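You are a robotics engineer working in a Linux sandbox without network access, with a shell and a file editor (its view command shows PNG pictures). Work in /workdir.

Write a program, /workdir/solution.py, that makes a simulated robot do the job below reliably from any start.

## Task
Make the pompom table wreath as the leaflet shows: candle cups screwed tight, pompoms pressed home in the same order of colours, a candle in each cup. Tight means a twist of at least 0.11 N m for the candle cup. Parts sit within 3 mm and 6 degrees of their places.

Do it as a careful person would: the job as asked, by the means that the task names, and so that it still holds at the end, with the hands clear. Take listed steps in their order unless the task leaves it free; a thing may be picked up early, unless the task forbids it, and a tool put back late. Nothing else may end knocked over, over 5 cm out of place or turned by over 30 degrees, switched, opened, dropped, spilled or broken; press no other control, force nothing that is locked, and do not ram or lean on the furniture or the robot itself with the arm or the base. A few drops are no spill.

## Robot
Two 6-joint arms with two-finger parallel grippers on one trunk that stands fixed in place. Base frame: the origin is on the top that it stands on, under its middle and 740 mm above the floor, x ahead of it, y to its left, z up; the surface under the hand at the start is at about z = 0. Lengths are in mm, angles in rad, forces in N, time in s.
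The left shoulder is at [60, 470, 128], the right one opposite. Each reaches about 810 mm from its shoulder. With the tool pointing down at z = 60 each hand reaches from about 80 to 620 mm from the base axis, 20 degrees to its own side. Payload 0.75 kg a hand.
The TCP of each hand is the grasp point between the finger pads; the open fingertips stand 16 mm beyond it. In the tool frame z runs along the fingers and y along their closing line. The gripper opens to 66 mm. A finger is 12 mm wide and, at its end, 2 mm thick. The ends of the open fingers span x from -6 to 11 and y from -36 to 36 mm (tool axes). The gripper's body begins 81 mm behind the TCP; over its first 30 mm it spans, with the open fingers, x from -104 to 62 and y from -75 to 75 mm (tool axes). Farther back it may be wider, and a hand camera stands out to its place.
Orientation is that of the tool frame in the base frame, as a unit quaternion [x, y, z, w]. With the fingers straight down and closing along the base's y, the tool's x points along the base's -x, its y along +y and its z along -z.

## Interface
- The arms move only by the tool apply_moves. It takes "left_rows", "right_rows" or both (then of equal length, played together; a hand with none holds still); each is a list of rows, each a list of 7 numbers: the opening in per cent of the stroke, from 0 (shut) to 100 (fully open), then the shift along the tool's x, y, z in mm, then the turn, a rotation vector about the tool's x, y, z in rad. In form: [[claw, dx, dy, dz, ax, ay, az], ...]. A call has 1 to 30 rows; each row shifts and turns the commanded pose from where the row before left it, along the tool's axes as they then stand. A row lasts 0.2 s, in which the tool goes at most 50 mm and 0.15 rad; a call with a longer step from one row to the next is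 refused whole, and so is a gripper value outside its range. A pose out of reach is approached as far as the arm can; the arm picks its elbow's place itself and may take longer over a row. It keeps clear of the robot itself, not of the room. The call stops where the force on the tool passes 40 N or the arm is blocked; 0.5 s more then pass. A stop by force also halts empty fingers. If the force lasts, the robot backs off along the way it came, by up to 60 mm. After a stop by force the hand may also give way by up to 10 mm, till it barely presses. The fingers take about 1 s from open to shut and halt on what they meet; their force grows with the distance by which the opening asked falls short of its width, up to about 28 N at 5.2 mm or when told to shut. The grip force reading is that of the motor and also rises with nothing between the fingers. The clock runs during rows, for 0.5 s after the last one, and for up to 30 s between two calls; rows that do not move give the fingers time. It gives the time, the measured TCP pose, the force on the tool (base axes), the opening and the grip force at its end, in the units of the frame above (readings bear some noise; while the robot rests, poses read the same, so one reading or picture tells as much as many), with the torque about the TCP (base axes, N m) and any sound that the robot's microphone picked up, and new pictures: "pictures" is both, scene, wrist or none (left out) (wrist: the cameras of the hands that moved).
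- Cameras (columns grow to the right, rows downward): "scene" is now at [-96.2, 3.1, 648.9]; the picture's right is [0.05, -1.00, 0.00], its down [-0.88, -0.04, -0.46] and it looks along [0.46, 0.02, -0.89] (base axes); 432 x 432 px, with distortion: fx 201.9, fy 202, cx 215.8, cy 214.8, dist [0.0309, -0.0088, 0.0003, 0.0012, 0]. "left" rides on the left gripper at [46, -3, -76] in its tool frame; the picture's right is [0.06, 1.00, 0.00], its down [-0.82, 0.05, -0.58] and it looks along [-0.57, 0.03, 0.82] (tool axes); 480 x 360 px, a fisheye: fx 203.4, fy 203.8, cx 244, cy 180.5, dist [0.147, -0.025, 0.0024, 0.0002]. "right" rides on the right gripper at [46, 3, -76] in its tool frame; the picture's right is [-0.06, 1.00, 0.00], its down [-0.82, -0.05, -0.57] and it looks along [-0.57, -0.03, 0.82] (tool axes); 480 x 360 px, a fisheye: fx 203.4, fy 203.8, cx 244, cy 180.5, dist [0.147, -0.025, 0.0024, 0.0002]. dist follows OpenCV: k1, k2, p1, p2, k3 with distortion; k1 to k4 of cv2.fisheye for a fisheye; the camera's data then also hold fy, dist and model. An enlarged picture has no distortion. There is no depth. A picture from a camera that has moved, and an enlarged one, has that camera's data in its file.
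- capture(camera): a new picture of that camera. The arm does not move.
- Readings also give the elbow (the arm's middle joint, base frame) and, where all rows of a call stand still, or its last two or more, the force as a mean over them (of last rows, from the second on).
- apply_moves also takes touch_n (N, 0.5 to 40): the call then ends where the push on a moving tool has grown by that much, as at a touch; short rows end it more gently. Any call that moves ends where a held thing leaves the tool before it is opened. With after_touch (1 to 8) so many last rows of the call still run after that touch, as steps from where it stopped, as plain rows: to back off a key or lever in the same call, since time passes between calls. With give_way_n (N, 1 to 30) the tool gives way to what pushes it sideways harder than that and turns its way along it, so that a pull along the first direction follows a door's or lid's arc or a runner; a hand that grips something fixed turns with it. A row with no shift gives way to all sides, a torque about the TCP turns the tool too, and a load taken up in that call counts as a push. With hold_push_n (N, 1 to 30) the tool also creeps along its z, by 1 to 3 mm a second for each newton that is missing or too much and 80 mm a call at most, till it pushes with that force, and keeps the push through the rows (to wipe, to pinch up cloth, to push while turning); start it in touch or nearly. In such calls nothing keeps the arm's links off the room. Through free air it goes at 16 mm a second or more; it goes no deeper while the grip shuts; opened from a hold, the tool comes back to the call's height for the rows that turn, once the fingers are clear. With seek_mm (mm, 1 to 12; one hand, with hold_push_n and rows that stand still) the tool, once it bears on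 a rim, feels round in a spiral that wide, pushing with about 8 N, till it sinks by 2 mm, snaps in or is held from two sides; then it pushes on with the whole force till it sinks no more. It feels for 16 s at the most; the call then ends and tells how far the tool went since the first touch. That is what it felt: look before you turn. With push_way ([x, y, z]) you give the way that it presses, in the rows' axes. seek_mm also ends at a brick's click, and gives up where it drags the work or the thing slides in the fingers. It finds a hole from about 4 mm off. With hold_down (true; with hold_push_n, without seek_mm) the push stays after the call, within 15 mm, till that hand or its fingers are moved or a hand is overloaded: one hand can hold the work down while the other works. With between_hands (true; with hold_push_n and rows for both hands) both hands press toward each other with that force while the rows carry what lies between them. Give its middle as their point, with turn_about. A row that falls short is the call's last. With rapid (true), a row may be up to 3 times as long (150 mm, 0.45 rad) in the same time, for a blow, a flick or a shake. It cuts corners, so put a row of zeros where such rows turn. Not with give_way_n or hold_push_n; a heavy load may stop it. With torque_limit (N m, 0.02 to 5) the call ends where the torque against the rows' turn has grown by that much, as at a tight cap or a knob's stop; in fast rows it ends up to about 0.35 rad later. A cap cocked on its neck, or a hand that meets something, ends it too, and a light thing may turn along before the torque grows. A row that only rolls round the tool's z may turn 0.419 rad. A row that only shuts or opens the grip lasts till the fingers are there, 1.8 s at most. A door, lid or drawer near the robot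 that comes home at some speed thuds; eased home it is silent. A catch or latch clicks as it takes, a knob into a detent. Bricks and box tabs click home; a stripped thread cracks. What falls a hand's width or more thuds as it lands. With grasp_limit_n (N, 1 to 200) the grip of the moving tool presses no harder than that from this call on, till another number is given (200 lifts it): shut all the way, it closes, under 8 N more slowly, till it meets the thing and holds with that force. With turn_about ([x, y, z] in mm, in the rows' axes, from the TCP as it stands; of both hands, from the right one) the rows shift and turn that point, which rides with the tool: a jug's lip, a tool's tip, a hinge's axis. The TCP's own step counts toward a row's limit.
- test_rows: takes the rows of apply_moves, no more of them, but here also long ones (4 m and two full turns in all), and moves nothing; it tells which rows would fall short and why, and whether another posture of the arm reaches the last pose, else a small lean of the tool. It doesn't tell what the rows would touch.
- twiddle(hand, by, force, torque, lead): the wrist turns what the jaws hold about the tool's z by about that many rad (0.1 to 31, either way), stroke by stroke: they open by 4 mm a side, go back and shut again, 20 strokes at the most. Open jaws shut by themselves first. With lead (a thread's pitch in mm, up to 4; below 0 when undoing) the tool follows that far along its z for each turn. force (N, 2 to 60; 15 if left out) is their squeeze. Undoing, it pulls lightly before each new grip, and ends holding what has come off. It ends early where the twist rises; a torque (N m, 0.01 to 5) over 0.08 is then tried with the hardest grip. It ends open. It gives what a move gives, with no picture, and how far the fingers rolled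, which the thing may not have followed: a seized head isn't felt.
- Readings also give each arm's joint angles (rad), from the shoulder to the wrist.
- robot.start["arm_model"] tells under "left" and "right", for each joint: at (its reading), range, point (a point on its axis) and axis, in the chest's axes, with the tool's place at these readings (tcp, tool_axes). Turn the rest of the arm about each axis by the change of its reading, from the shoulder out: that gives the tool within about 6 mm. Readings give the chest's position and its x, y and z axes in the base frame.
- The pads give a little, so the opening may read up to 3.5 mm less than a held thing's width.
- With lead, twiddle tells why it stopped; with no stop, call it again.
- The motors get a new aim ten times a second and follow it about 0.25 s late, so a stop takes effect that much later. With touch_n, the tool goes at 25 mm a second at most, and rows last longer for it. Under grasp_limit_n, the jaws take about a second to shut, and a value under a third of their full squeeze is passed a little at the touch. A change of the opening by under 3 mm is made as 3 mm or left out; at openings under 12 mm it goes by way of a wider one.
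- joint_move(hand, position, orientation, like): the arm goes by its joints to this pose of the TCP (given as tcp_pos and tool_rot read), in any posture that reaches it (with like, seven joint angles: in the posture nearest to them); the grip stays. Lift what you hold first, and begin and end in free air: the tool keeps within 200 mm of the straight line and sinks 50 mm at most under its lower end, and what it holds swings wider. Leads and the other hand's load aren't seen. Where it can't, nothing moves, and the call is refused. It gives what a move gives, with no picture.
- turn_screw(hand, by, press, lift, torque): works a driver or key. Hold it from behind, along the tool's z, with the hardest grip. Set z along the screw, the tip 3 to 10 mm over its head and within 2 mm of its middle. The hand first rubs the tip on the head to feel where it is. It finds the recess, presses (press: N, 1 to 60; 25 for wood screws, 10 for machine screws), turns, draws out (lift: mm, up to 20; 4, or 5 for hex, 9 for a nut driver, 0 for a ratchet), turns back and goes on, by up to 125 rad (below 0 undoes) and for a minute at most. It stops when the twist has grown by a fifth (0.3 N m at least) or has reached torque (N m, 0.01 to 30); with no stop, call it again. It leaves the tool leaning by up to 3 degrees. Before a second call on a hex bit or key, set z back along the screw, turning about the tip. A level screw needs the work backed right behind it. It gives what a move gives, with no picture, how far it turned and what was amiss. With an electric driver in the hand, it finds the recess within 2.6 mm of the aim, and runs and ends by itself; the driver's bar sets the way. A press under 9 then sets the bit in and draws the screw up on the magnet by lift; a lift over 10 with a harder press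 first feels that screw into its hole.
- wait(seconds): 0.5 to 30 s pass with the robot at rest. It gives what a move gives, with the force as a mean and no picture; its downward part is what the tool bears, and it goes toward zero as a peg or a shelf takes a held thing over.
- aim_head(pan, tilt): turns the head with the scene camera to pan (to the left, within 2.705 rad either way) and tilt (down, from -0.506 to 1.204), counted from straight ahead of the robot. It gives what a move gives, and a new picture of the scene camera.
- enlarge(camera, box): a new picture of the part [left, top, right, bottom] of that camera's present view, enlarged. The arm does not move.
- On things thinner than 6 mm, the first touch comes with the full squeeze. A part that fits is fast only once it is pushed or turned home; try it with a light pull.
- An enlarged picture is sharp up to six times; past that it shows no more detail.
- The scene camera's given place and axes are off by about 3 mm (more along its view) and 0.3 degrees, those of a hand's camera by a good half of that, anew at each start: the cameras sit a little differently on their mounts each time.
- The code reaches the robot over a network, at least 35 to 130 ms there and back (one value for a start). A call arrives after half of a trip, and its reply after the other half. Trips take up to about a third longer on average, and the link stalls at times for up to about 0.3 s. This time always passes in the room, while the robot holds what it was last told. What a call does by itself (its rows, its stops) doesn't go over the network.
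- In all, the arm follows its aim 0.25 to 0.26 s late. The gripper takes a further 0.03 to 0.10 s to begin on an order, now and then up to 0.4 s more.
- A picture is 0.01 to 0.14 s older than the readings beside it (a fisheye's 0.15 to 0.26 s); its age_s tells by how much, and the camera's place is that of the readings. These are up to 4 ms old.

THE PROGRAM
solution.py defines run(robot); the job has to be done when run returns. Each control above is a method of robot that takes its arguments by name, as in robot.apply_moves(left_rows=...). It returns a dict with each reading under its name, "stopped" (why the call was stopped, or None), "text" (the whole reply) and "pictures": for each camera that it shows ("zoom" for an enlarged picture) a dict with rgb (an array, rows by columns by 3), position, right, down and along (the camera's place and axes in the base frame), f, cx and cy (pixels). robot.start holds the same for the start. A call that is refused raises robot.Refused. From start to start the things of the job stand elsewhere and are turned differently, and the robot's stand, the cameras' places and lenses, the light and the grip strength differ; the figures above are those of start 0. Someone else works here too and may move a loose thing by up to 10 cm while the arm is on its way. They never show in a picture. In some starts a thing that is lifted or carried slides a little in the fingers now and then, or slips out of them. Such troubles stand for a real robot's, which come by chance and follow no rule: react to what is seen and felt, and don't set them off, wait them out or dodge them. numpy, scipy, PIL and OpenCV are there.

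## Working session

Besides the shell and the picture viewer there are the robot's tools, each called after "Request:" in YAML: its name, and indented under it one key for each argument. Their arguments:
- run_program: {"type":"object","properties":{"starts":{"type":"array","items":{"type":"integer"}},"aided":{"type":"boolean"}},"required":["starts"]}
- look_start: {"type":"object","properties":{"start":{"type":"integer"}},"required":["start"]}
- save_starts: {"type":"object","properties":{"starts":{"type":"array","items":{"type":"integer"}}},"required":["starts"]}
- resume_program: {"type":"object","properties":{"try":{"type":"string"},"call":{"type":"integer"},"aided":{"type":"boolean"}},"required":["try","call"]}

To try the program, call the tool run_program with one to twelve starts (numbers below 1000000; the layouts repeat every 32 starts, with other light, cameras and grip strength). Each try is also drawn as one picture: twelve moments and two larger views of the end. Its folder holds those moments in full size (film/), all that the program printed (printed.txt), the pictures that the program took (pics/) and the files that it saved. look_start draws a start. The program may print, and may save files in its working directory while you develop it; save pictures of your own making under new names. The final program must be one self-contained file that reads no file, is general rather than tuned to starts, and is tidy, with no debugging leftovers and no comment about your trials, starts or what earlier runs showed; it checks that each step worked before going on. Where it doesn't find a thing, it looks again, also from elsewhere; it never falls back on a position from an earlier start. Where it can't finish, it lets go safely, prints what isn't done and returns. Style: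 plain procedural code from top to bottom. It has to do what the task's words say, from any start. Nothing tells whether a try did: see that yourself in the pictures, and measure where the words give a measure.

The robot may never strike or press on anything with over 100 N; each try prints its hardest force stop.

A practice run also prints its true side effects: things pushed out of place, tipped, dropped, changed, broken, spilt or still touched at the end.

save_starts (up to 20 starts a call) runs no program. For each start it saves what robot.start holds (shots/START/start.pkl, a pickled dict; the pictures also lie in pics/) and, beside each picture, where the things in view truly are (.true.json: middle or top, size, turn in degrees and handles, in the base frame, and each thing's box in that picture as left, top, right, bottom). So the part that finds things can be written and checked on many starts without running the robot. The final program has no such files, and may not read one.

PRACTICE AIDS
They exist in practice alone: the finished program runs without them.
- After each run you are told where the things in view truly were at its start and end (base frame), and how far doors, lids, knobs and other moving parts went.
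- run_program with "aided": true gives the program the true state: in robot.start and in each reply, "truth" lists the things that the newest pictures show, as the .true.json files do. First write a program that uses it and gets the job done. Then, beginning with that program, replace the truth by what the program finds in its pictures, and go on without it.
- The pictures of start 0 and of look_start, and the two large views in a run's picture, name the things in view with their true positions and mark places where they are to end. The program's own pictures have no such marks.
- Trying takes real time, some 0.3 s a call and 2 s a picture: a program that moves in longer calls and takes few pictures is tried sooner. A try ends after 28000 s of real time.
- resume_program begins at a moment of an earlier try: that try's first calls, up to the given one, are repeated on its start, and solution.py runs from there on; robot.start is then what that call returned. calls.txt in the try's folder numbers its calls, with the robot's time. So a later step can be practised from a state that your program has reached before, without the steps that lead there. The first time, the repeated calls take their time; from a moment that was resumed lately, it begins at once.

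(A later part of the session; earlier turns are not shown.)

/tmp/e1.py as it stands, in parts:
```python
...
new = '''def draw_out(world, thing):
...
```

Request:
run_program:
  starts: [1022,1023,1024,1025,1026,1027,1028,1029,1030,1031,1051,1083]

```text
start 1022: the program ran to its end; ended at 1431 s after 907 calls; force stops 0; side effects: none; picture: runs/028_start1022/film.png
truly, at the start (base frame, mm): battery candle middle [294.0, 385.0, 72.0], turned -90.0 degrees; battery candle middle [394.0, 385.0, 72.0], turned -90.0 degrees; battery candle middle [294.0, -345.0, 72.0], turned -90.0 degrees; battery candle middle [394.0, -345.0, 72.0], turned -90.0 degrees; candle cup middle [337.0, 453.0, 25.0], turned 151.0 degrees; candle cup middle [476.0, 220.0, 25.0], turned -21.0 degrees; candle cup middle [504.0, -185.0, 25.0], turned -90.0 degrees; candle cup middle [512.0, -242.0, 25.0], turned 58.0 degrees; wreath pompom middle [144.0, 274.0, 18.0], turned 78.0 degrees; wreath pompom middle [251.0, -388.0, 30.0], turned 96.0 degrees; wreath pompom middle [269.0, 225.0, 42.0], turned -90.0 degrees; wreath pompom middle [344.0, -185.0, 42.0], turned -90.0 degrees; wreath pompom middle [419.0, 225.0, 42.0], turned -90.0 degrees; wreath pompom middle [338.0, -292.0, 35.0], turned -126.0 degrees; wreath pompom middle [464.0, 333.0, 31.0], turned 57.0 degrees; wreath pompom middle [223.0, -173.0, 31.0], turned 30.0 degrees
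truly, at the end (base frame, mm): battery candle middle [465.0, 106.0, 105.0], turned -127.0 degrees; battery candle middle [298.0, 107.0, 105.0], turned -136.0 degrees; battery candle middle [297.0, -60.0, 105.0], turned -53.0 degrees; battery candle middle [464.0, -61.0, 105.0], turned -82.0 degrees; candle cup middle [299.0, 107.0, 47.0], turned 59.0 degrees; candle cup middle [465.0, 106.0, 47.0], turned -21.0 degrees; candle cup middle [464.0, -61.0, 47.0], turned -68.0 degrees; candle cup middle [298.0, -60.0, 47.0], turned 90.0 degrees; wreath pompom middle [273.0, 69.0, 46.0], turned 44.0 degrees; wreath pompom middle [490.0, -23.0, 46.0], turned -163.0 degrees; wreath pompom middle [427.0, 132.0, 46.0], turned -2.0 degrees; wreath pompom middle [336.0, -86.0, 46.0], turned -105.0 degrees; wreath pompom middle [382.0, 141.0, 46.0], turned -105.0 degrees; wreath pompom middle [499.0, 22.0, 46.0], turned 30.0 degrees; wreath pompom middle [263.0, 24.0, 46.0], turned 49.0 degrees; wreath pompom middle [381.0, -95.0, 46.0], turned 168.0 degrees
Taking stock again: the red part didn't go home
The wreath is done.

start 1023: the program ran to its end; ended at 1653 s after 1001 calls; force stops 0; side effects: none; picture: runs/028_start1023/film.png
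truly, at the start (base frame, mm): battery candle middle [294.0, 385.0, 72.0], turned -90.0 degrees; battery candle middle [394.0, 385.0, 72.0], turned -90.0 degrees; battery candle middle [294.0, -345.0, 72.0], turned -90.0 degrees; battery candle middle [394.0, -345.0, 72.0], turned -90.0 degrees; candle cup middle [448.0, 395.0, 25.0], turned -63.0 degrees; candle cup middle [504.0, 225.0, 25.0], turned -90.0 degrees; candle cup middle [490.0, -199.0, 25.0], turned 2.0 degrees; candle cup middle [508.0, -334.0, 25.0], turned -179.0 degrees; wreath pompom middle [288.0, 336.0, 33.0], turned -68.0 degrees; wreath pompom middle [283.0, -299.0, 36.0], turned 56.0 degrees; wreath pompom middle [166.0, 222.0, 30.0], turned -179.0 degrees; wreath pompom middle [344.0, -185.0, 42.0], turned -90.0 degrees; wreath pompom middle [419.0, 225.0, 42.0], turned -90.0 degrees; wreath pompom middle [419.0, -260.0, 42.0], turned -90.0 degrees; wreath pompom middle [427.0, 543.0, 25.0], turned -52.0 degrees; wreath pompom middle [269.0, -185.0, 42.0], turned -90.0 degrees
truly, at the end (base frame, mm): battery candle middle [461.0, 107.0, 105.0], turned -58.0 degrees; battery candle middle [294.0, 102.0, 105.0], turned -139.0 degrees; battery candle middle [299.0, -65.0, 105.0], turned -59.0 degrees; battery candle middle [466.0, -60.0, 105.0], turned -75.0 degrees; candle cup middle [294.0, 102.0, 47.0], turned -94.0 degrees; candle cup middle [461.0, 107.0, 47.0], turned -95.0 degrees; candle cup middle [466.0, -60.0, 47.0], turned 17.0 degrees; candle cup middle [299.0, -65.0, 47.0], turned -126.0 degrees; wreath pompom middle [422.0, 132.0, 46.0], turned 138.0 degrees; wreath pompom middle [490.0, -21.0, 46.0], turned 177.0 degrees; wreath pompom middle [338.0, -89.0, 46.0],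 turned -176.0 degrees; wreath pompom middle [270.0, 63.0, 46.0], turned -49.0 degrees; wreath pompom middle [376.0, 139.0, 46.0], turned -27.0 degrees; wreath pompom middle [262.0, 17.0, 46.0], turned 71.0 degrees; wreath pompom middle [498.0, 25.0, 46.0], turned 60.0 degrees; wreath pompom middle [384.0, -97.0, 46.0], turned -92.0 degrees
Taking stock again: the green part isn't where it was seen
The wreath is done.

start 1024: the program ran to its end; ended at 1310 s after 809 calls; force stops 0; side effects: none; picture: runs/028_start1024/film.png
truly, at the start (base frame, mm): battery candle middle [294.0, 385.0, 72.0], turned -90.0 degrees; battery candle middle [394.0, 385.0, 72.0], turned -90.0 degrees; battery candle middle [294.0, -345.0, 72.0], turned -90.0 degrees; battery candle middle [394.0, -345.0, 72.0], turned -90.0 degrees; candle cup middle [373.0, 494.0, 16.0], turned -5.0 degrees; candle cup middle [504.0, 225.0, 25.0], turned -90.0 degrees; candle cup middle [506.0, -170.0, 25.0], turned 99.0 degrees; candle cup middle [529.0, -314.0, 25.0], turned 125.0 degrees; wreath pompom middle [511.0, 353.0, 30.0], turned 43.0 degrees; wreath pompom middle [339.0, -399.0, 30.0], turned 43.0 degrees; wreath pompom middle [269.0, 225.0, 42.0], turned -90.0 degrees; wreath pompom middle [344.0, -185.0, 42.0], turned -90.0 degrees; wreath pompom middle [419.0, 225.0, 42.0], turned -90.0 degrees; wreath pompom middle [466.0, -306.0, 30.0], turned -132.0 degrees; wreath pompom middle [479.0, 426.0, 30.0], turned -120.0 degrees; wreath pompom middle [269.0, -185.0, 42.0], turned -90.0 degrees
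truly, at the end (base frame, mm): battery candle middle [466.0, 104.0, 105.0], turned -126.0 degrees; battery candle middle [299.0, 106.0, 105.0], turned -139.0 degrees; battery candle middle [296.0, -61.0, 105.0], turned -58.0 degrees; battery candle middle [463.0, -64.0, 105.0], turned -75.0 degrees; candle cup middle [299.0, 106.0, 47.0], turned -3.0 degrees; candle cup middle [466.0, 103.0, 47.0], turned -91.0 degrees; candle cup middle [463.0, -63.0, 47.0], turned 118.0 degrees; candle cup middle [296.0, -61.0, 47.0], turned 163.0 degrees; wreath pompom middle [273.0, 69.0, 46.0], turned 166.0 degrees; wreath pompom middle [489.0, -26.0, 46.0], turned -125.0 degrees; wreath pompom middle [428.0, 130.0, 46.0], turned -110.0 degrees; wreath pompom middle [334.0, -87.0, 46.0], turned -104.0 degrees; wreath pompom middle [383.0, 139.0, 46.0], turned -116.0 degrees; wreath pompom middle [499.0, 19.0, 46.0], turned -136.0 degrees; wreath pompom middle [263.0, 24.0, 46.0], turned 38.0 degrees; wreath pompom middle [379.0, -96.0, 46.0], turned -105.0 degrees
The wreath is done.

start 1025: the program ran to its end; ended at 1355 s after 830 calls; force stops 0; side effects: none; picture: runs/028_start1025/film.png
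truly, at the start (base frame, mm): battery candle middle [294.0, 385.0, 72.0], turned -90.0 degrees; battery candle middle [394.0, 385.0, 72.0], turned -90.0 degrees; battery candle middle [294.0, -345.0, 72.0], turned -90.0 degrees; battery candle middle [394.0, -345.0, 72.0], turned -90.0 degrees; candle cup middle [488.0, 429.0, 25.0], turned 118.0 degrees; candle cup middle [504.0, 225.0, 25.0], turned -90.0 degrees; candle cup middle [499.0, -163.0, 25.0], turned 173.0 degrees; candle cup middle [541.0, -254.0, 25.0], turned 81.0 degrees; wreath pompom middle [208.0, 360.0, 31.0], turned -79.0 degrees; wreath pompom middle [129.0, -243.0, 18.0], turned -57.0 degrees; wreath pompom middle [233.0, 210.0, 30.0], turned -60.0 degrees; wreath pompom middle [344.0, -185.0, 42.0], turned -90.0 degrees; wreath pompom middle [419.0, 225.0, 42.0], turned -90.0 degrees; wreath pompom middle [481.0, -343.0, 31.0], turned -138.0 degrees; wreath pompom middle [482.0, 307.0, 31.0], turned 178.0 degrees; wreath pompom middle [120.0, -145.0, 18.0], turned 63.0 degrees
truly, at the end (base frame, mm): battery candle middle [464.0, 104.0, 105.0], turned -54.0 degrees; battery candle middle [297.0, 102.0, 105.0], turned -137.0 degrees; battery candle middle [298.0, -65.0, 105.0], turned -52.0 degrees; battery candle middle [465.0, -64.0, 105.0], turned -91.0 degrees; candle cup middle [297.0, 102.0, 47.0], turned 58.0 degrees; candle cup middle [464.0, 104.0, 47.0], turned -114.0 degrees; candle cup middle [465.0, -63.0, 47.0], turned -157.0 degrees; candle cup middle [298.0, -64.0, 47.0], turned 119.0 degrees; wreath pompom middle [425.0, 129.0, 46.0], turned -176.0 degrees; wreath pompom middle [336.0, -90.0, 46.0], turned -40.0 degrees; wreath pompom middle [271.0, 64.0, 46.0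], turned -148.0 degrees; wreath pompom middle [490.0, -25.0, 46.0], turned -121.0 degrees; wreath pompom middle [380.0, 138.0, 46.0], turned -13.0 degrees; wreath pompom middle [499.0, 20.0, 46.0], turned -96.0 degrees; wreath pompom middle [263.0, 19.0, 46.0], turned 165.0 degrees; wreath pompom middle [382.0, -98.0, 46.0], turned 100.0 degrees
The wreath is done.

start 1026: the program ran to its end; ended at 1443 s after 890 calls; force stops 0; side effects: none; picture: runs/028_start1026/film.png
truly, at the start (base frame, mm): battery candle middle [294.0, 385.0, 72.0], turned -90.0 degrees; battery candle middle [394.0, 385.0, 72.0], turned -90.0 degrees; battery candle middle [294.0, -345.0, 72.0], turned -90.0 degrees; battery candle middle [394.0, -345.0, 72.0], turned -90.0 degrees; candle cup middle [497.0, 425.0, 25.0], turned 32.0 degrees; candle cup middle [479.0, 218.0, 25.0], turned 129.0 degrees; candle cup middle [504.0, -185.0, 25.0], turned -90.0 degrees; wreath pompom middle [198.0, 302.0, 24.0], turned 162.0 degrees; wreath pompom middle [481.0, -267.0, 30.0], turned 63.0 degrees; wreath pompom middle [276.0, 202.0, 42.0], turned -178.0 degrees; wreath pompom middle [344.0, -185.0, 42.0], turned -90.0 degrees; wreath pompom middle [419.0, 225.0, 42.0], turned -90.0 degrees; wreath pompom middle [419.0, -260.0, 42.0], turned -90.0 degrees; wreath pompom middle [469.0, 298.0, 30.0], turned 73.0 degrees; wreath pompom middle [229.0, -177.0, 30.0], turned 19.0 degrees; wreath pompom middle [344.0, -260.0, 42.0], turned -90.0 degrees
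truly, at the end (base frame, mm): battery candle middle [464.0, 102.0, 105.0], turned -123.0 degrees; battery candle middle [297.0, 105.0, 105.0], turned -137.0 degrees; battery candle middle [293.0, -62.0, 105.0], turned -54.0 degrees; battery candle middle [460.0, -66.0, 105.0], turned -83.0 degrees; candle cup middle [464.0, 101.0, 47.0], turned 1.0 degrees; candle cup middle [297.0, 105.0, 47.0], turned 102.0 degrees; candle cup middle [460.0, -66.0, 47.0], turned -15.0 degrees; candle cup middle [293.0, -62.0, 47.0], turned -154.0 degrees; wreath pompom middle [271.0, 68.0, 46.0], turned 117.0 degrees; wreath pompom middle [487.0, -28.0, 46.0], turned -45.0 degrees; wreath pompom middle [426.0, 128.0, 46.0], turned -165.0 degrees; wreath pompom middle [331.0, -88.0, 46.0], turned -102.0 degrees; wreath pompom middle [381.0, 138.0, 46.0], turned -23.0 degrees; wreath pompom middle [376.0, -98.0, 46.0], turned -73.0 degrees; wreath pompom middle [261.0, 23.0, 46.0], turned 29.0 degrees; wreath pompom middle [497.0, 17.0, 46.0], turned -123.0 degrees
Taking stock again: stopped in row 4 (right hand): the held thing left the tool; the commanded pose is now the measured one
Taking stock again: the green part isn't where it was seen
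The wreath is done.

start 1027: the program ran to its end; ended at 739 s after 446 calls; force stops 0; side effects: none; picture: runs/028_start1027/film.png
truly, at the start (base frame, mm): battery candle middle [294.0, 335.0, 72.0], turned -90.0 degrees; battery candle middle [394.0, 335.0, 72.0], turned -90.0 degrees; battery candle middle [294.0, -395.0, 72.0], turned -90.0 degrees; battery candle middle [394.0, -395.0, 72.0], turned -90.0 degrees; candle cup middle [451.0, 328.0, 25.0], turned 106.0 degrees; candle cup middle [514.0, 147.0, 25.0], turned -124.0 degrees; candle cup middle [504.0, -235.0, 25.0], turned -90.0 degrees; candle cup middle [533.0, -330.0, 25.0], turned 142.0 degrees; wreath pompom middle [526.0, 288.0, 31.0], turned -137.0 degrees; wreath pompom middle [262.0, -445.0, 31.0], turned 1.0 degrees; wreath pompom middle [228.0, 153.0, 30.0], turned 19.0 degrees; wreath pompom middle [344.0, -235.0, 42.0], turned -90.0 degrees; wreath pompom middle [419.0, 175.0, 42.0], turned -90.0 degrees; wreath pompom middle [338.0, -348.0, 35.0], turned 166.0 degrees; wreath pompom middle [419.0, 250.0, 42.0], turned -90.0 degrees; wreath pompom middle [233.0, -238.0, 30.0], turned -35.0 degrees
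truly, at the end (base frame, mm): battery candle middle [294.0, 335.0, 72.0], turned -90.0 degrees; battery candle middle [394.0, 335.0, 72.0], turned -90.0 degrees; battery candle middle [294.0, -395.0, 72.0], turned -90.0 degrees; battery candle middle [394.0, -395.0, 72.0], turned -90.0 degrees; candle cup middle [293.0, 57.0, 47.0], turned 74.0 degrees; candle cup middle [459.0, 63.0, 47.0], turned -117.0 degrees; candle cup middle [130.0, -150.0, 16.0], turned -56.0 degrees; candle cup middle [533.0, -330.0, 25.0], turned 142.0 degrees; wreath pompom middle [526.0, 287.0, 31.0], turned -137.0 degrees; wreath pompom middle [263.0, -445.0, 31.0], turned 1.0 degrees; wreath pompom middle [227.0, 153.0, 30.0], turned 19.0 degrees; wreath pompom middle [344.0, -235.0, 42.0], turned -90.0 degrees; wreath pompom middle [419.0, 175.0, 42.0], turned -90.0 degrees; wreath pompom middle [338.0, -348.0, 35.0], turned 165.0 degrees; wreath pompom middle [419.0, 250.0, 42.0], turned -90.0 degrees; wreath pompom middle [233.0, -238.0, 30.0], turned -34.0 degrees
Not done: cup at place 10, cup at place 14, green at place 3, green at place 7, green at place 11, green at place 15, red at place 12, red at place 4, red at place 8, red at place 0, silver at place 1, silver at place 5, silver at place 9, silver at place 13, candle at place 2, candle at place 6, candle at place 10, candle at place 14

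start 1028: the program ran to its end; ended at 1628 s after 1007 calls; force stops 0; side effects: none; picture: runs/028_start1028/film.png
truly, at the start (base frame, mm): battery candle middle [294.0, 385.0, 72.0], turned -90.0 degrees; battery candle middle [394.0, 385.0, 72.0], turned -90.0 degrees; battery candle middle [294.0, -345.0, 72.0], turned -90.0 degrees; battery candle middle [394.0, -345.0, 72.0], turned -90.0 degrees; candle cup middle [527.0, 332.0, 25.0], turned 66.0 degrees; candle cup middle [509.0, 234.0, 25.0], turned -47.0 degrees; candle cup middle [485.0, -194.0, 25.0], turned -58.0 degrees; candle cup middle [561.0, -343.0, 25.0], turned -121.0 degrees; wreath pompom middle [479.0, 407.0, 30.0], turned 84.0 degrees; wreath pompom middle [269.0, -260.0, 42.0], turned -90.0 degrees; wreath pompom middle [269.0, 225.0, 42.0], turned -90.0 degrees; wreath pompom middle [344.0, -185.0, 42.0], turned -90.0 degrees; wreath pompom middle [419.0, 225.0, 42.0], turned -90.0 degrees; wreath pompom middle [280.0, -402.0, 30.0], turned -148.0 degrees; wreath pompom middle [363.0, 522.0, 18.0], turned 171.0 degrees; wreath pompom middle [206.0, -143.0, 30.0], turned 126.0 degrees
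truly, at the end (base frame, mm): battery candle middle [449.0, 120.0, 105.0], turned -105.0 degrees; battery candle middle [282.0, 119.0, 105.0], turned -136.0 degrees; battery candle middle [450.0, -47.0, 105.0], turned 16.0 degrees; battery candle middle [284.0, -49.0, 105.0], turned -54.0 degrees; candle cup middle [282.0, 118.0, 47.0], turned -177.0 degrees; candle cup middle [449.0, 120.0, 47.0], turned -33.0 degrees; candle cup middle [284.0, -48.0, 47.0], turned -22.0 degrees; candle cup middle [450.0, -47.0, 47.0], turned -103.0 degrees; wreath pompom middle [257.0, 80.0, 46.0], turned 31.0 degrees; wreath pompom middle [476.0, -9.0, 46.0], turned -31.0 degrees; wreath pompom middle [411.0, 145.0, 46.0], turned -102.0 degrees; wreath pompom middle [322.0, -74.0, 46.0], turned -100.0 degrees; wreath pompom middle [248.0, 35.0, 46.0], turned 155.0 degrees; wreath pompom middle [484.0, 37.0, 46.0], turned -129.0 degrees; wreath pompom middle [365.0, 154.0, 46.0], turned 21.0 degrees; wreath pompom middle [367.0, -82.0, 46.0], turned 131.0 degrees
Taking stock again: the grip missed the cup
Taking stock again: stopped in row 1 (right hand): the held thing left the tool; the commanded pose is now the measured one
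Taking stock again: the silver part didn't go home
Taking stock again: the candle part isn't where it was seen
The wreath is done.

start 1029: the program ran to its end; ended at 1557 s after 1007 calls; force stops 1, the hardest at 57 N; side effects: none; picture: runs/028_start1029/film.png
truly, at the start (base frame, mm): battery candle middle [294.0, 385.0, 72.0], turned -90.0 degrees; battery candle middle [394.0, 385.0, 72.0], turned -90.0 degrees; battery candle middle [294.0, -345.0, 72.0], turned -90.0 degrees; battery candle middle [394.0, -345.0, 72.0], turned -90.0 degrees; candle cup middle [474.0, 438.0, 25.0], turned -1.0 degrees; candle cup middle [483.0, 204.0, 25.0], turned -102.0 degrees; candle cup middle [504.0, -185.0, 25.0], turned -90.0 degrees; candle cup middle [505.0, -370.0, 25.0], turned -23.0 degrees; wreath pompom middle [527.0, 281.0, 31.0], turned -173.0 degrees; wreath pompom middle [261.0, -413.0, 31.0], turned -45.0 degrees; wreath pompom middle [269.0, 225.0, 42.0], turned -90.0 degrees; wreath pompom middle [344.0, -185.0, 42.0], turned -90.0 degrees; wreath pompom middle [419.0, 225.0, 42.0], turned -90.0 degrees; wreath pompom middle [437.0, -488.0, 18.0], turned 147.0 degrees; wreath pompom middle [439.0, 354.0, 30.0], turned 169.0 degrees; wreath pompom middle [269.0, -185.0, 42.0], turned -90.0 degrees
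truly, at the end (base frame, mm): battery candle middle [463.0, 101.0, 105.0], turned -127.0 degrees; battery candle middle [296.0, 104.0, 105.0], turned -137.0 degrees; battery candle middle [293.0, -64.0, 105.0], turned -58.0 degrees; battery candle middle [460.0, -67.0, 105.0], turned -76.0 degrees; candle cup middle [463.0, 100.0, 47.0], turned -67.0 degrees; candle cup middle [296.0, 104.0, 47.0], turned -121.0 degrees; candle cup middle [460.0, -67.0, 47.0], turned -179.0 degrees; candle cup middle [293.0, -63.0, 47.0], turned -16.0 degrees; wreath pompom middle [270.0, 66.0, 46.0], turned 5.0 degrees; wreath pompom middle [486.0, -29.0, 46.0], turned 179.0 degrees; wreath pompom middle [425.0, 127.0, 46.0], turned 0.0 degrees; wreath pompom middle [331.0, -90.0, 46.0], turned -106.0 degrees; wreath pompom middle [380.0, 136.0, 46.0], turned -25.0 degrees; wreath pompom middle [376.0, -100.0, 46.0], turned 46.0 degrees; wreath pompom middle [496.0, 16.0, 46.0], turned 119.0 degrees; wreath pompom middle [260.0, 21.0, 46.0], turned 0.0 degrees
Taking stock again: the arm finds no way to a pose
Taking stock again: stopped in row 2 (right hand): the force on the tool passed its limit at 57 N (the readings are from after the stop); the commanded pose is now the measured one
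Taking stock again: the place for the cup part isn't where it was
The wreath is done.

start 1030: the program ran to its end; ended at 1415 s after 841 calls; force stops 0; side effects: none; picture: runs/028_start1030/film.png
truly, at the start (base frame, mm): battery candle middle [294.0, 385.0, 72.0], turned -90.0 degrees; battery candle middle [394.0, 385.0, 72.0], turned -90.0 degrees; battery candle middle [294.0, -345.0, 72.0], turned -90.0 degrees; battery candle middle [394.0, -345.0, 72.0], turned -90.0 degrees; candle cup middle [464.0, 396.0, 25.0], turned -105.0 degrees; candle cup middle [504.0, 225.0, 25.0], turned -90.0 degrees; candle cup middle [504.0, -185.0, 25.0], turned -90.0 degrees; candle cup middle [537.0, -289.0, 25.0], turned 152.0 degrees; wreath pompom middle [356.0, 332.0, 39.0], turned -34.0 degrees; wreath pompom middle [398.0, -407.0, 30.0], turned 66.0 degrees; wreath pompom middle [222.0, 210.0, 30.0], turned -73.0 degrees; wreath pompom middle [344.0, -185.0, 42.0], turned -90.0 degrees; wreath pompom middle [419.0, 225.0, 42.0], turned -90.0 degrees; wreath pompom middle [482.0, -353.0, 30.0], turned -11.0 degrees; wreath pompom middle [239.0, 380.0, 30.0], turned -18.0 degrees; wreath pompom middle [269.0, -185.0, 42.0], turned -90.0 degrees
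truly, at the end (base frame, mm): battery candle middle [464.0, 102.0, 105.0], turned -121.0 degrees; battery candle middle [297.0, 103.0, 105.0], turned -137.0 degrees; battery candle middle [297.0, -65.0, 105.0], turned -53.0 degrees; battery candle middle [464.0, -65.0, 105.0], turned -83.0 degrees; candle cup middle [298.0, 103.0, 47.0], turned -145.0 degrees; candle cup middle [464.0, 102.0, 47.0], turned -90.0 degrees; candle cup middle [297.0, -64.0, 47.0], turned -60.0 degrees; candle cup middle [464.0, -65.0, 47.0], turned -148.0 degrees; wreath pompom middle [272.0, 64.0, 46.0], turned -83.0 degrees; wreath pompom middle [490.0, -26.0, 46.0], turned -130.0 degrees; wreath pompom middle [426.0, 128.0, 46.0], turned 169.0 degrees; wreath pompom middle [335.0, -90.0, 46.0], turned -72.0 degrees; wreath pompom middle [381.0, 137.0, 46.0], turned -11.0 degrees; wreath pompom middle [263.0, 19.0, 46.0], turned -162.0 degrees; wreath pompom middle [499.0, 19.0, 46.0], turned 61.0 degrees; wreath pompom middle [380.0, -99.0, 46.0], turned -99.0 degrees
The wreath is done.

start 1031: the program ran to its end; ended at 1373 s after 845 calls; force stops 0; side effects: none; picture: runs/028_start1031/film.png
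truly, at the start (base frame, mm): battery candle middle [294.0, 385.0, 72.0], turned -90.0 degrees; battery candle middle [394.0, 385.0, 72.0], turned -90.0 degrees; battery candle middle [294.0, -345.0, 72.0], turned -90.0 degrees; battery candle middle [394.0, -345.0, 72.0], turned -90.0 degrees; candle cup middle [476.0, 281.0, 25.0], turned 83.0 degrees; candle cup middle [504.0, 225.0, 25.0], turned -90.0 degrees; candle cup middle [497.0, -173.0, 25.0], turned 139.0 degrees; candle cup middle [553.0, -277.0, 25.0], turned 119.0 degrees; wreath pompom middle [500.0, 386.0, 30.0], turned 11.0 degrees; wreath pompom middle [269.0, -260.0, 42.0], turned -90.0 degrees; wreath pompom middle [174.0, 195.0, 18.0], turned -166.0 degrees; wreath pompom middle [344.0, -185.0, 42.0], turned -90.0 degrees; wreath pompom middle [419.0, 225.0, 42.0], turned -90.0 degrees; wreath pompom middle [480.0, -271.0, 30.0], turned 105.0 degrees; wreath pompom middle [409.0, 457.0, 30.0], turned -53.0 degrees; wreath pompom middle [222.0, -196.0, 30.0], turned 47.0 degrees
truly, at the end (base frame, mm): battery candle middle [464.0, 105.0, 105.0], turned -127.0 degrees; battery candle middle [297.0, 102.0, 105.0], turned -135.0 degrees; battery candle middle [300.0, -65.0, 105.0], turned -48.0 degrees; battery candle middle [466.0, -63.0, 105.0], turned -91.0 degrees; candle cup middle [464.0, 104.0, 47.0], turned 76.0 degrees; candle cup middle [297.0, 102.0, 47.0], turned -116.0 degrees; candle cup middle [300.0, -65.0, 47.0], turned 168.0 degrees; candle cup middle [467.0, -62.0, 47.0], turned 147.0 degrees; wreath pompom middle [272.0, 63.0, 46.0], turned 9.0 degrees; wreath pompom middle [492.0, -24.0, 46.0], turned -23.0 degrees; wreath pompom middle [425.0, 129.0, 46.0], turned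 107.0 degrees; wreath pompom middle [338.0, -90.0, 46.0], turned -87.0 degrees; wreath pompom middle [264.0, 18.0, 46.0], turned 154.0 degrees; wreath pompom middle [384.0, -98.0, 46.0], turned -78.0 degrees; wreath pompom middle [380.0, 138.0, 46.0], turned 161.0 degrees; wreath pompom middle [500.0, 22.0, 46.0], turned -128.0 degrees
Taking stock again: the arm finds no way to a pose
The wreath is done.

start 1051: the program ran to its end; ended at 1518 s after 914 calls; force stops 0; side effects: none; picture: runs/028_start1051/film.png
truly, at the start (base frame, mm): battery candle middle [294.0, 385.0, 72.0], turned -90.0 degrees; battery candle middle [394.0, 385.0, 72.0], turned -90.0 degrees; battery candle middle [294.0, -345.0, 72.0], turned -90.0 degrees; battery candle middle [394.0, -345.0, 72.0], turned -90.0 degrees; candle cup middle [364.0, 444.0, 25.0], turned -164.0 degrees; candle cup middle [504.0, 225.0, 25.0], turned -90.0 degrees; candle cup middle [504.0, -185.0, 25.0], turned -90.0 degrees; candle cup middle [603.0, -234.0, 16.0], turned 90.0 degrees; wreath pompom middle [271.0, 332.0, 35.0], turned 85.0 degrees; wreath pompom middle [423.0, -401.0, 31.0], turned 95.0 degrees; wreath pompom middle [263.0, 186.0, 30.0], turned -28.0 degrees; wreath pompom middle [344.0, -185.0, 42.0], turned -90.0 degrees; wreath pompom middle [419.0, 225.0, 42.0], turned -90.0 degrees; wreath pompom middle [272.0, -519.0, 18.0], turned 121.0 degrees; wreath pompom middle [551.0, 293.0, 31.0], turned 14.0 degrees; wreath pompom middle [269.0, -185.0, 42.0], turned -90.0 degrees
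truly, at the end (base frame, mm): battery candle middle [464.0, 101.0, 105.0], turned -125.0 degrees; battery candle middle [297.0, 102.0, 105.0], turned -133.0 degrees; battery candle middle [296.0, -65.0, 105.0], turned -48.0 degrees; battery candle middle [463.0, -66.0, 105.0], turned -78.0 degrees; candle cup middle [297.0, 102.0, 47.0], turned 105.0 degrees; candle cup middle [464.0, 101.0, 47.0], turned -91.0 degrees; candle cup middle [296.0, -65.0, 47.0], turned -59.0 degrees; candle cup middle [463.0, -66.0, 47.0], turned -103.0 degrees; wreath pompom middle [271.0, 64.0, 46.0], turned 53.0 degrees; wreath pompom middle [489.0, -28.0, 46.0], turned 175.0 degrees; wreath pompom middle [426.0, 127.0, 46.0], turned 156.0 degrees; wreath pompom middle [334.0, -91.0, 46.0], turned -86.0 degrees; wreath pompom middle [381.0, 136.0, 46.0], turned -25.0 degrees; wreath pompom middle [262.0, 19.0, 46.0], turned 137.0 degrees; wreath pompom middle [498.0, 17.0, 46.0], turned 5.0 degrees; wreath pompom middle [379.0, -100.0, 46.0], turned 171.0 degrees
The wreath is done.

start 1083: the program ran to its end; ended at 1673 s after 1031 calls; force stops 0; side effects: none; picture: runs/028_start1083/film.png
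truly, at the start (base frame, mm): battery candle middle [294.0, 385.0, 72.0], turned -90.0 degrees; battery candle middle [394.0, 385.0, 72.0], turned -90.0 degrees; battery candle middle [294.0, -345.0, 72.0], turned -90.0 degrees; battery candle middle [394.0, -345.0, 72.0], turned -90.0 degrees; candle cup middle [364.0, 444.0, 25.0], turned -164.0 degrees; candle cup middle [504.0, 225.0, 25.0], turned -90.0 degrees; candle cup middle [504.0, -185.0, 25.0], turned -90.0 degrees; candle cup middle [603.0, -234.0, 16.0], turned 90.0 degrees; wreath pompom middle [271.0, 332.0, 35.0], turned 85.0 degrees; wreath pompom middle [423.0, -401.0, 31.0], turned 95.0 degrees; wreath pompom middle [263.0, 186.0, 30.0], turned -28.0 degrees; wreath pompom middle [344.0, -185.0, 42.0], turned -90.0 degrees; wreath pompom middle [419.0, 225.0, 42.0], turned -90.0 degrees; wreath pompom middle [272.0, -519.0, 18.0], turned 121.0 degrees; wreath pompom middle [551.0, 293.0, 31.0], turned 14.0 degrees; wreath pompom middle [269.0, -185.0, 42.0], turned -90.0 degrees
truly, at the end (base frame, mm): battery candle middle [462.0, 94.0, 105.0], turned -128.0 degrees; battery candle middle [295.0, 99.0, 105.0], turned -137.0 degrees; battery candle middle [289.0, -68.0, 105.0], turned -45.0 degrees; battery candle middle [456.0, -74.0, 105.0], turned -83.0 degrees; candle cup middle [295.0, 99.0, 47.0], turned 106.0 degrees; candle cup middle [462.0, 93.0, 47.0], turned -92.0 degrees; candle cup middle [289.0, -68.0, 47.0], turned -56.0 degrees; candle cup middle [456.0, -73.0, 47.0], turned 113.0 degrees; wreath pompom middle [268.0, 61.0, 46.0], turned 59.0 degrees; wreath pompom middle [483.0, -36.0, 46.0], turned -156.0 degrees; wreath pompom middle [424.0, 120.0, 46.0], turned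 166.0 degrees; wreath pompom middle [327.0, -95.0, 46.0], turned -69.0 degrees; wreath pompom middle [379.0, 131.0, 46.0], turned -10.0 degrees; wreath pompom middle [258.0, 16.0, 46.0], turned 136.0 degrees; wreath pompom middle [493.0, 9.0, 46.0], turned 56.0 degrees; wreath pompom middle [372.0, -105.0, 46.0], turned 161.0 degrees
Taking stock again: stopped in row 5 (right hand): the held thing left the tool; the commanded pose is now the measured one
Taking stock again: the red part didn't go home
The wreath is done.
```

```bash
cd /workdir; sed -n 1,3p runs/028_start1027/calls.txt | cut -c1-250; ls runs/028_start1027/; ls runs/028_start1027/pics | grep png | tr '\n' ' ' | cut -c1-3000
```

```text
1 1.3 s joint_move
2 4.8 s apply_moves
3 5.6 s joint_move
calls.txt
film
film.png
pics
printed.txt
solution.py
000_left.png 000_right.png 000_scene.png 006_scene.png 007_zoom.png 008_zoom.png 009_zoom.png 010_zoom.png 011_zoom.png 012_zoom.png 013_zoom.png 014_zoom.png 015_zoom.png 016_zoom.png 017_zoom.png 018_zoom.png 019_zoom.png 020_zoom.png 021_zoom.png 025_right.png 029_right.png 033_right.png 037_right.png 040_right.png 045_left.png 049_left.png 053_left.png 057_left.png 060_left.png 065_left.png 074_left.png 078_left.png 079_zoom.png 088_zoom.png 091_left.png 135_left.png 139_left.png 140_zoom.png 155_left.png 156_zoom.png 164_zoom.png 167_left.png 205_left.png 209_right.png 210_zoom.png 220_zoom.png 223_right.png 237_zoom.png 240_right.png 259_right.png 260_zoom.png 268_zoom.png 272_right.png 283_zoom.png 286_right.png 304_right.png 305_zoom.png 314_zoom.png 317_right.png 329_zoom.png 332_right.png 350_right.png 351_zoom.png 358_zoom.png 362_right.png 373_zoom.png 376_right.png 394_right.png 396_zoom.png 403_zoom.png 406_right.png 417_zoom.png 420_right.png 439_right.png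 440_zoom.png 448_zoom.png 451_right.png 462_zoom.png 465_right.png 483_right.png 484_zoom.png 
```

View /workdir/runs/028_start1027/film.png

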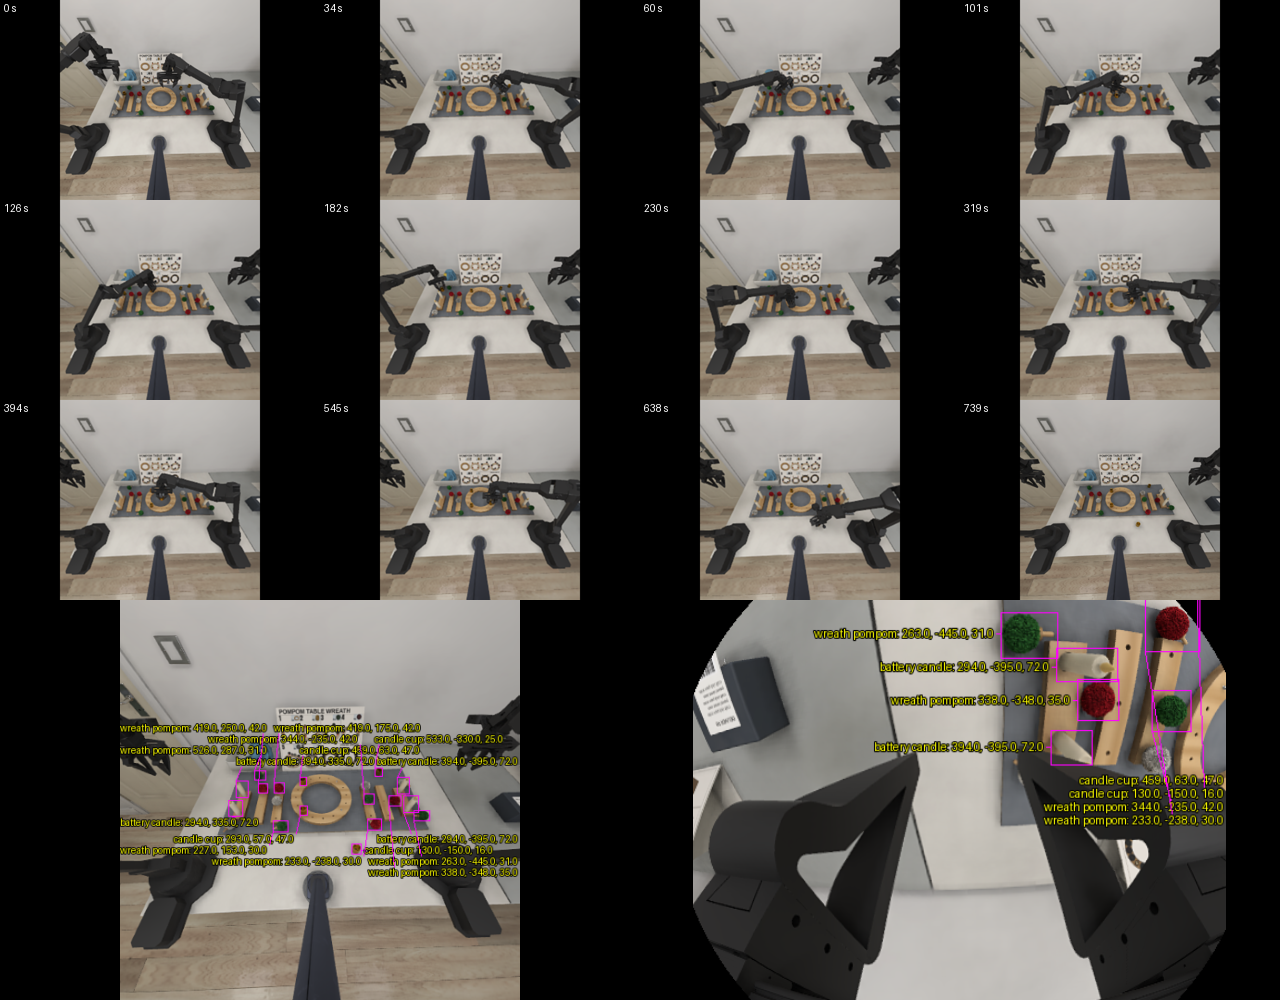

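```bash
cd /workdir && python - <<'EOF'
from PIL import Image, ImageDraw
names = "209_right 210_zoom 220_zoom 223_right 237_zoom 240_right 259_right 260_zoom 268_zoom 272_right 283_zoom 286_right".split()
W,H=480,360
im=Image.new('RGB',(W*4,H*3))
for i,n in enumerate(names):
    p=Image.open(f'runs/028_start1027/pics/{n}.png').convert('RGB'); p.thumbnail((W,H))
    ImageDraw.Draw(p).text((4,4),n,fill='yellow')
    im.paste(p,(i%4*W,i//4*H))
im.save('v/m.png')
EOF
sed -n 200,250p runs/028_start1027/calls.txt | tr '\n' ';' | cut -c1-1500; sed -n '/^def show_load/,$p' src/f_find.py
```

```text
200 319.8 s apply_moves;201 322.3 s apply_moves;202 322.4 s enlarge;203 324.4 s apply_moves;204 325.4 s wait;205 325.6 s capture;206 327.6 s apply_moves;207 329.2 s apply_moves;208 330.8 s apply_moves;209 332.6 s apply_moves;210 335.9 s apply_moves;211 339.1 s apply_moves;212 342.3 s apply_moves;213 344.4 s apply_moves;214 345.6 s apply_moves;215 347.8 s apply_moves;216 349.4 s apply_moves;217 351.1 s apply_moves;218 352.1 s apply_moves;219 353.7 s apply_moves;220 355.1 s apply_moves;221 356.2 s wait;222 356.3 s capture;223 357.1 s enlarge;224 359.2 s apply_moves;225 360.9 s apply_moves;226 362.5 s apply_moves;227 363.7 s apply_moves;228 365.4 s apply_moves;229 366.8 s apply_moves;230 369.8 s apply_moves;231 369.9 s enlarge;232 371.8 s apply_moves;233 372.9 s wait;234 373.1 s capture;235 374.9 s apply_moves;236 376.5 s apply_moves;237 378.3 s apply_moves;238 381.7 s apply_moves;239 385.0 s apply_moves;240 388.2 s apply_moves;241 390.3 s apply_moves;242 391.5 s apply_moves;243 393.8 s apply_moves;244 393.9 s enlarge;245 395.9 s apply_moves;246 397.0 s wait;247 397.1 s capture;248 399.0 s apply_moves;249 400.6 s apply_moves;250 402.3 s apply_moves;
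def show_load(world, arm, plan):
    """Carry the load to a pose near the planned one in which the hand's camera sees it against the bare mat."""
    load, end = arm.load, end_of(arm.load)
    probes = np.r_[[end] * 8, circle_points(load.centre, unit(load.centre - arm.mount), 25, 8)]
    spots = plan_grid(on_board(world, [7.5, 0, 0]), (180, 420), 20, 105).reshape(-1, 3)
    backs = np.repeat([0, 0.3, 0.6, 0.9], len(spots))
    frames = plan.frame @ about_y(backs)
    tcps = np.tile(spots, (4, 1)) - frames @ end
    eyes, sights = tcps + frames @ arm.mount, unit(probes - arm.mount) @ np.swapaxes(frames, 1, 2)
    costs = backs + norm(tcps - plan.tcp) / 120
    for height in (30, 55):
        behind = eyes[:, None] + sights * ((height - eyes[:, 2:]) / np.minimum(sights[..., 2], -0.05))[..., None]
        local = to_board(world, behind)[..., :2]
        on_mat = (np.abs(local - BLOCKS[0][0]) < np.array(BLOCKS[0][1]) - 25).all(-1)
        costs = costs + 0.3 * (1 - on_mat * ramp(room_gap(world, behind, all_things(world)), 5, 20)).sum(-1)
        costs = costs + 1.5 * (load.kind == "silver") * (local[..., 0] > LEAFLET[0, 0]).any(-1)
    costs = costs + posture_cost(joints_for(arm, frames, tcps))
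    best = np.argsort(costs)[:150]
    gaps = hand_gap(world, frames[best], tcps[best], hand_balls(arm.width, load), all_things(world))
    best = best[np.argmin(costs[best] + 20 * ramp(gaps, 15, 0))]
    travel(world, arm, frames[best], tcps[best])


def show_place(world, arm, plan, place):
    """Carry the load to a pose over the planned one in which the hand's camera sees its place."""
    load, end = arm.load, end_of(arm.load)
    mouth, radius = mouth_of(world, load.kind, place), 15 if load.kind == "candle" else 9
    moves = np.array([[x, y, z, back] for x in range(-40, 41, 20) for y in range(-40, 41, 20) for z in (0, 20, 45)
                      for back in (0, 0.17, 0.35, 0.55)])
    frames = plan.frame @ about_y(moves[:, 3])
    tcps = plan.tcp + plan.frame @ end + DESCENT[load.kind] * UP + moves[:, :3] - frames @ end
    probes, eyes = circle_points(mouth, UP, radius, 8), (tcps + frames @ arm.mount)[:, None]
    local = (probes - tcps[:, None]) @ frames
    view = dict(arm.lens, eye=arm.mount, frame=arm.mount_frame, tool=(np.eye(3), np.zeros(3), arm.width))
    seen = in_sight(view, local)
    neighbours = [thing for thing in all_things(world) if 20 < norm((thing.centre - mouth)[:2]) < 130]
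    for part in np.linspace(0.05, 0.8, 16):
        sight = local + part * (arm.mount - local)
        seen &= (thing_gap(load, sight) > 1.5) & (norm(sight - end) > 6)
        for thing in neighbours:
            seen &= thing_gap(thing, probes + part * (eyes - probes)) > 2
    seen = (seen & (unit(eyes - probes)[..., 2] > 0.45)) | (load.kind == "cup")
    costs = norm(moves * [1, 1, 0.7, 80]) / 40 + posture_cost(joints_for(arm, frames, tcps)) + 20 * (1 - seen.mean(1))
    gaps = hand_gap(world, frames, tcps, hand_balls(arm.width, load), all_things(world))
    costs = costs + 20 * ramp(gaps, 8, 0) * moves.any(1)
    best = costs.argmin()
    dbg("sight", moves[best], seen[best].mean(), costs[best])
    travel(world, arm, frames[best], tcps[best])


def measure_load(arm):
    """See how the load sits in the fingers; tells whether that was seen well."""
    frame, tcp = tool_pose(arm)
    thing = load_in_room(arm)
    ends = [thing.centre, end_of(thing)]
    view = zoom_hand(arm, np.concatenate([end + reach * DIRECTIONS[::100] for end, reach in zip(ends, (29, 18))]))
    layers = edge_layers(view, thing.kind, thing.centre, thing.axis)
    swing = {"cup": 0.15 * frame[:, 1], "candle": [[0.04], [0.15]] * frame.T[:2]}.get(thing.kind, [])
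    centre, axis, share = fit_outline(view, layers, thing.centre, thing.axis, np.diag([5, 1, 5]) @ frame.T, swing,
                                      reaches=(9, 6, 4, 2.5, 1.5, 1.5))
    dbg("load", thing.kind, share, arm.load.centre, frame.T @ (centre - tcp))
    if thing.kind in COLOURS:
        axis = DIRECTIONS[(peg_votes(view, centre, DIRECTIONS) + 2 * DIRECTIONS @ axis).argmax()]
        _, axis, peg_share = fit_outline(view, edge_layers(view, "peg", centre, axis), centre, axis, [],
                                         0.1 * np.eye(3), reaches=(3, 2, 1.2, 1.2))
        share = min(share, peg_share)
        if peg_share < 0.15:
            axis = unit(axis + unit(centre - view["eye"]))
    dbg("  axis", share, slant_of(arm.load.axis), arm.load.axis[1], slant_of(frame.T @ axis), (frame.T @ axis)[1])
    keep("load", make_thing(thing.kind, centre, axis), thing)
    arm.load.centre, arm.load.axis = frame.T @ (centre - tcp), frame.T @ axis
    return share > 0.3
```

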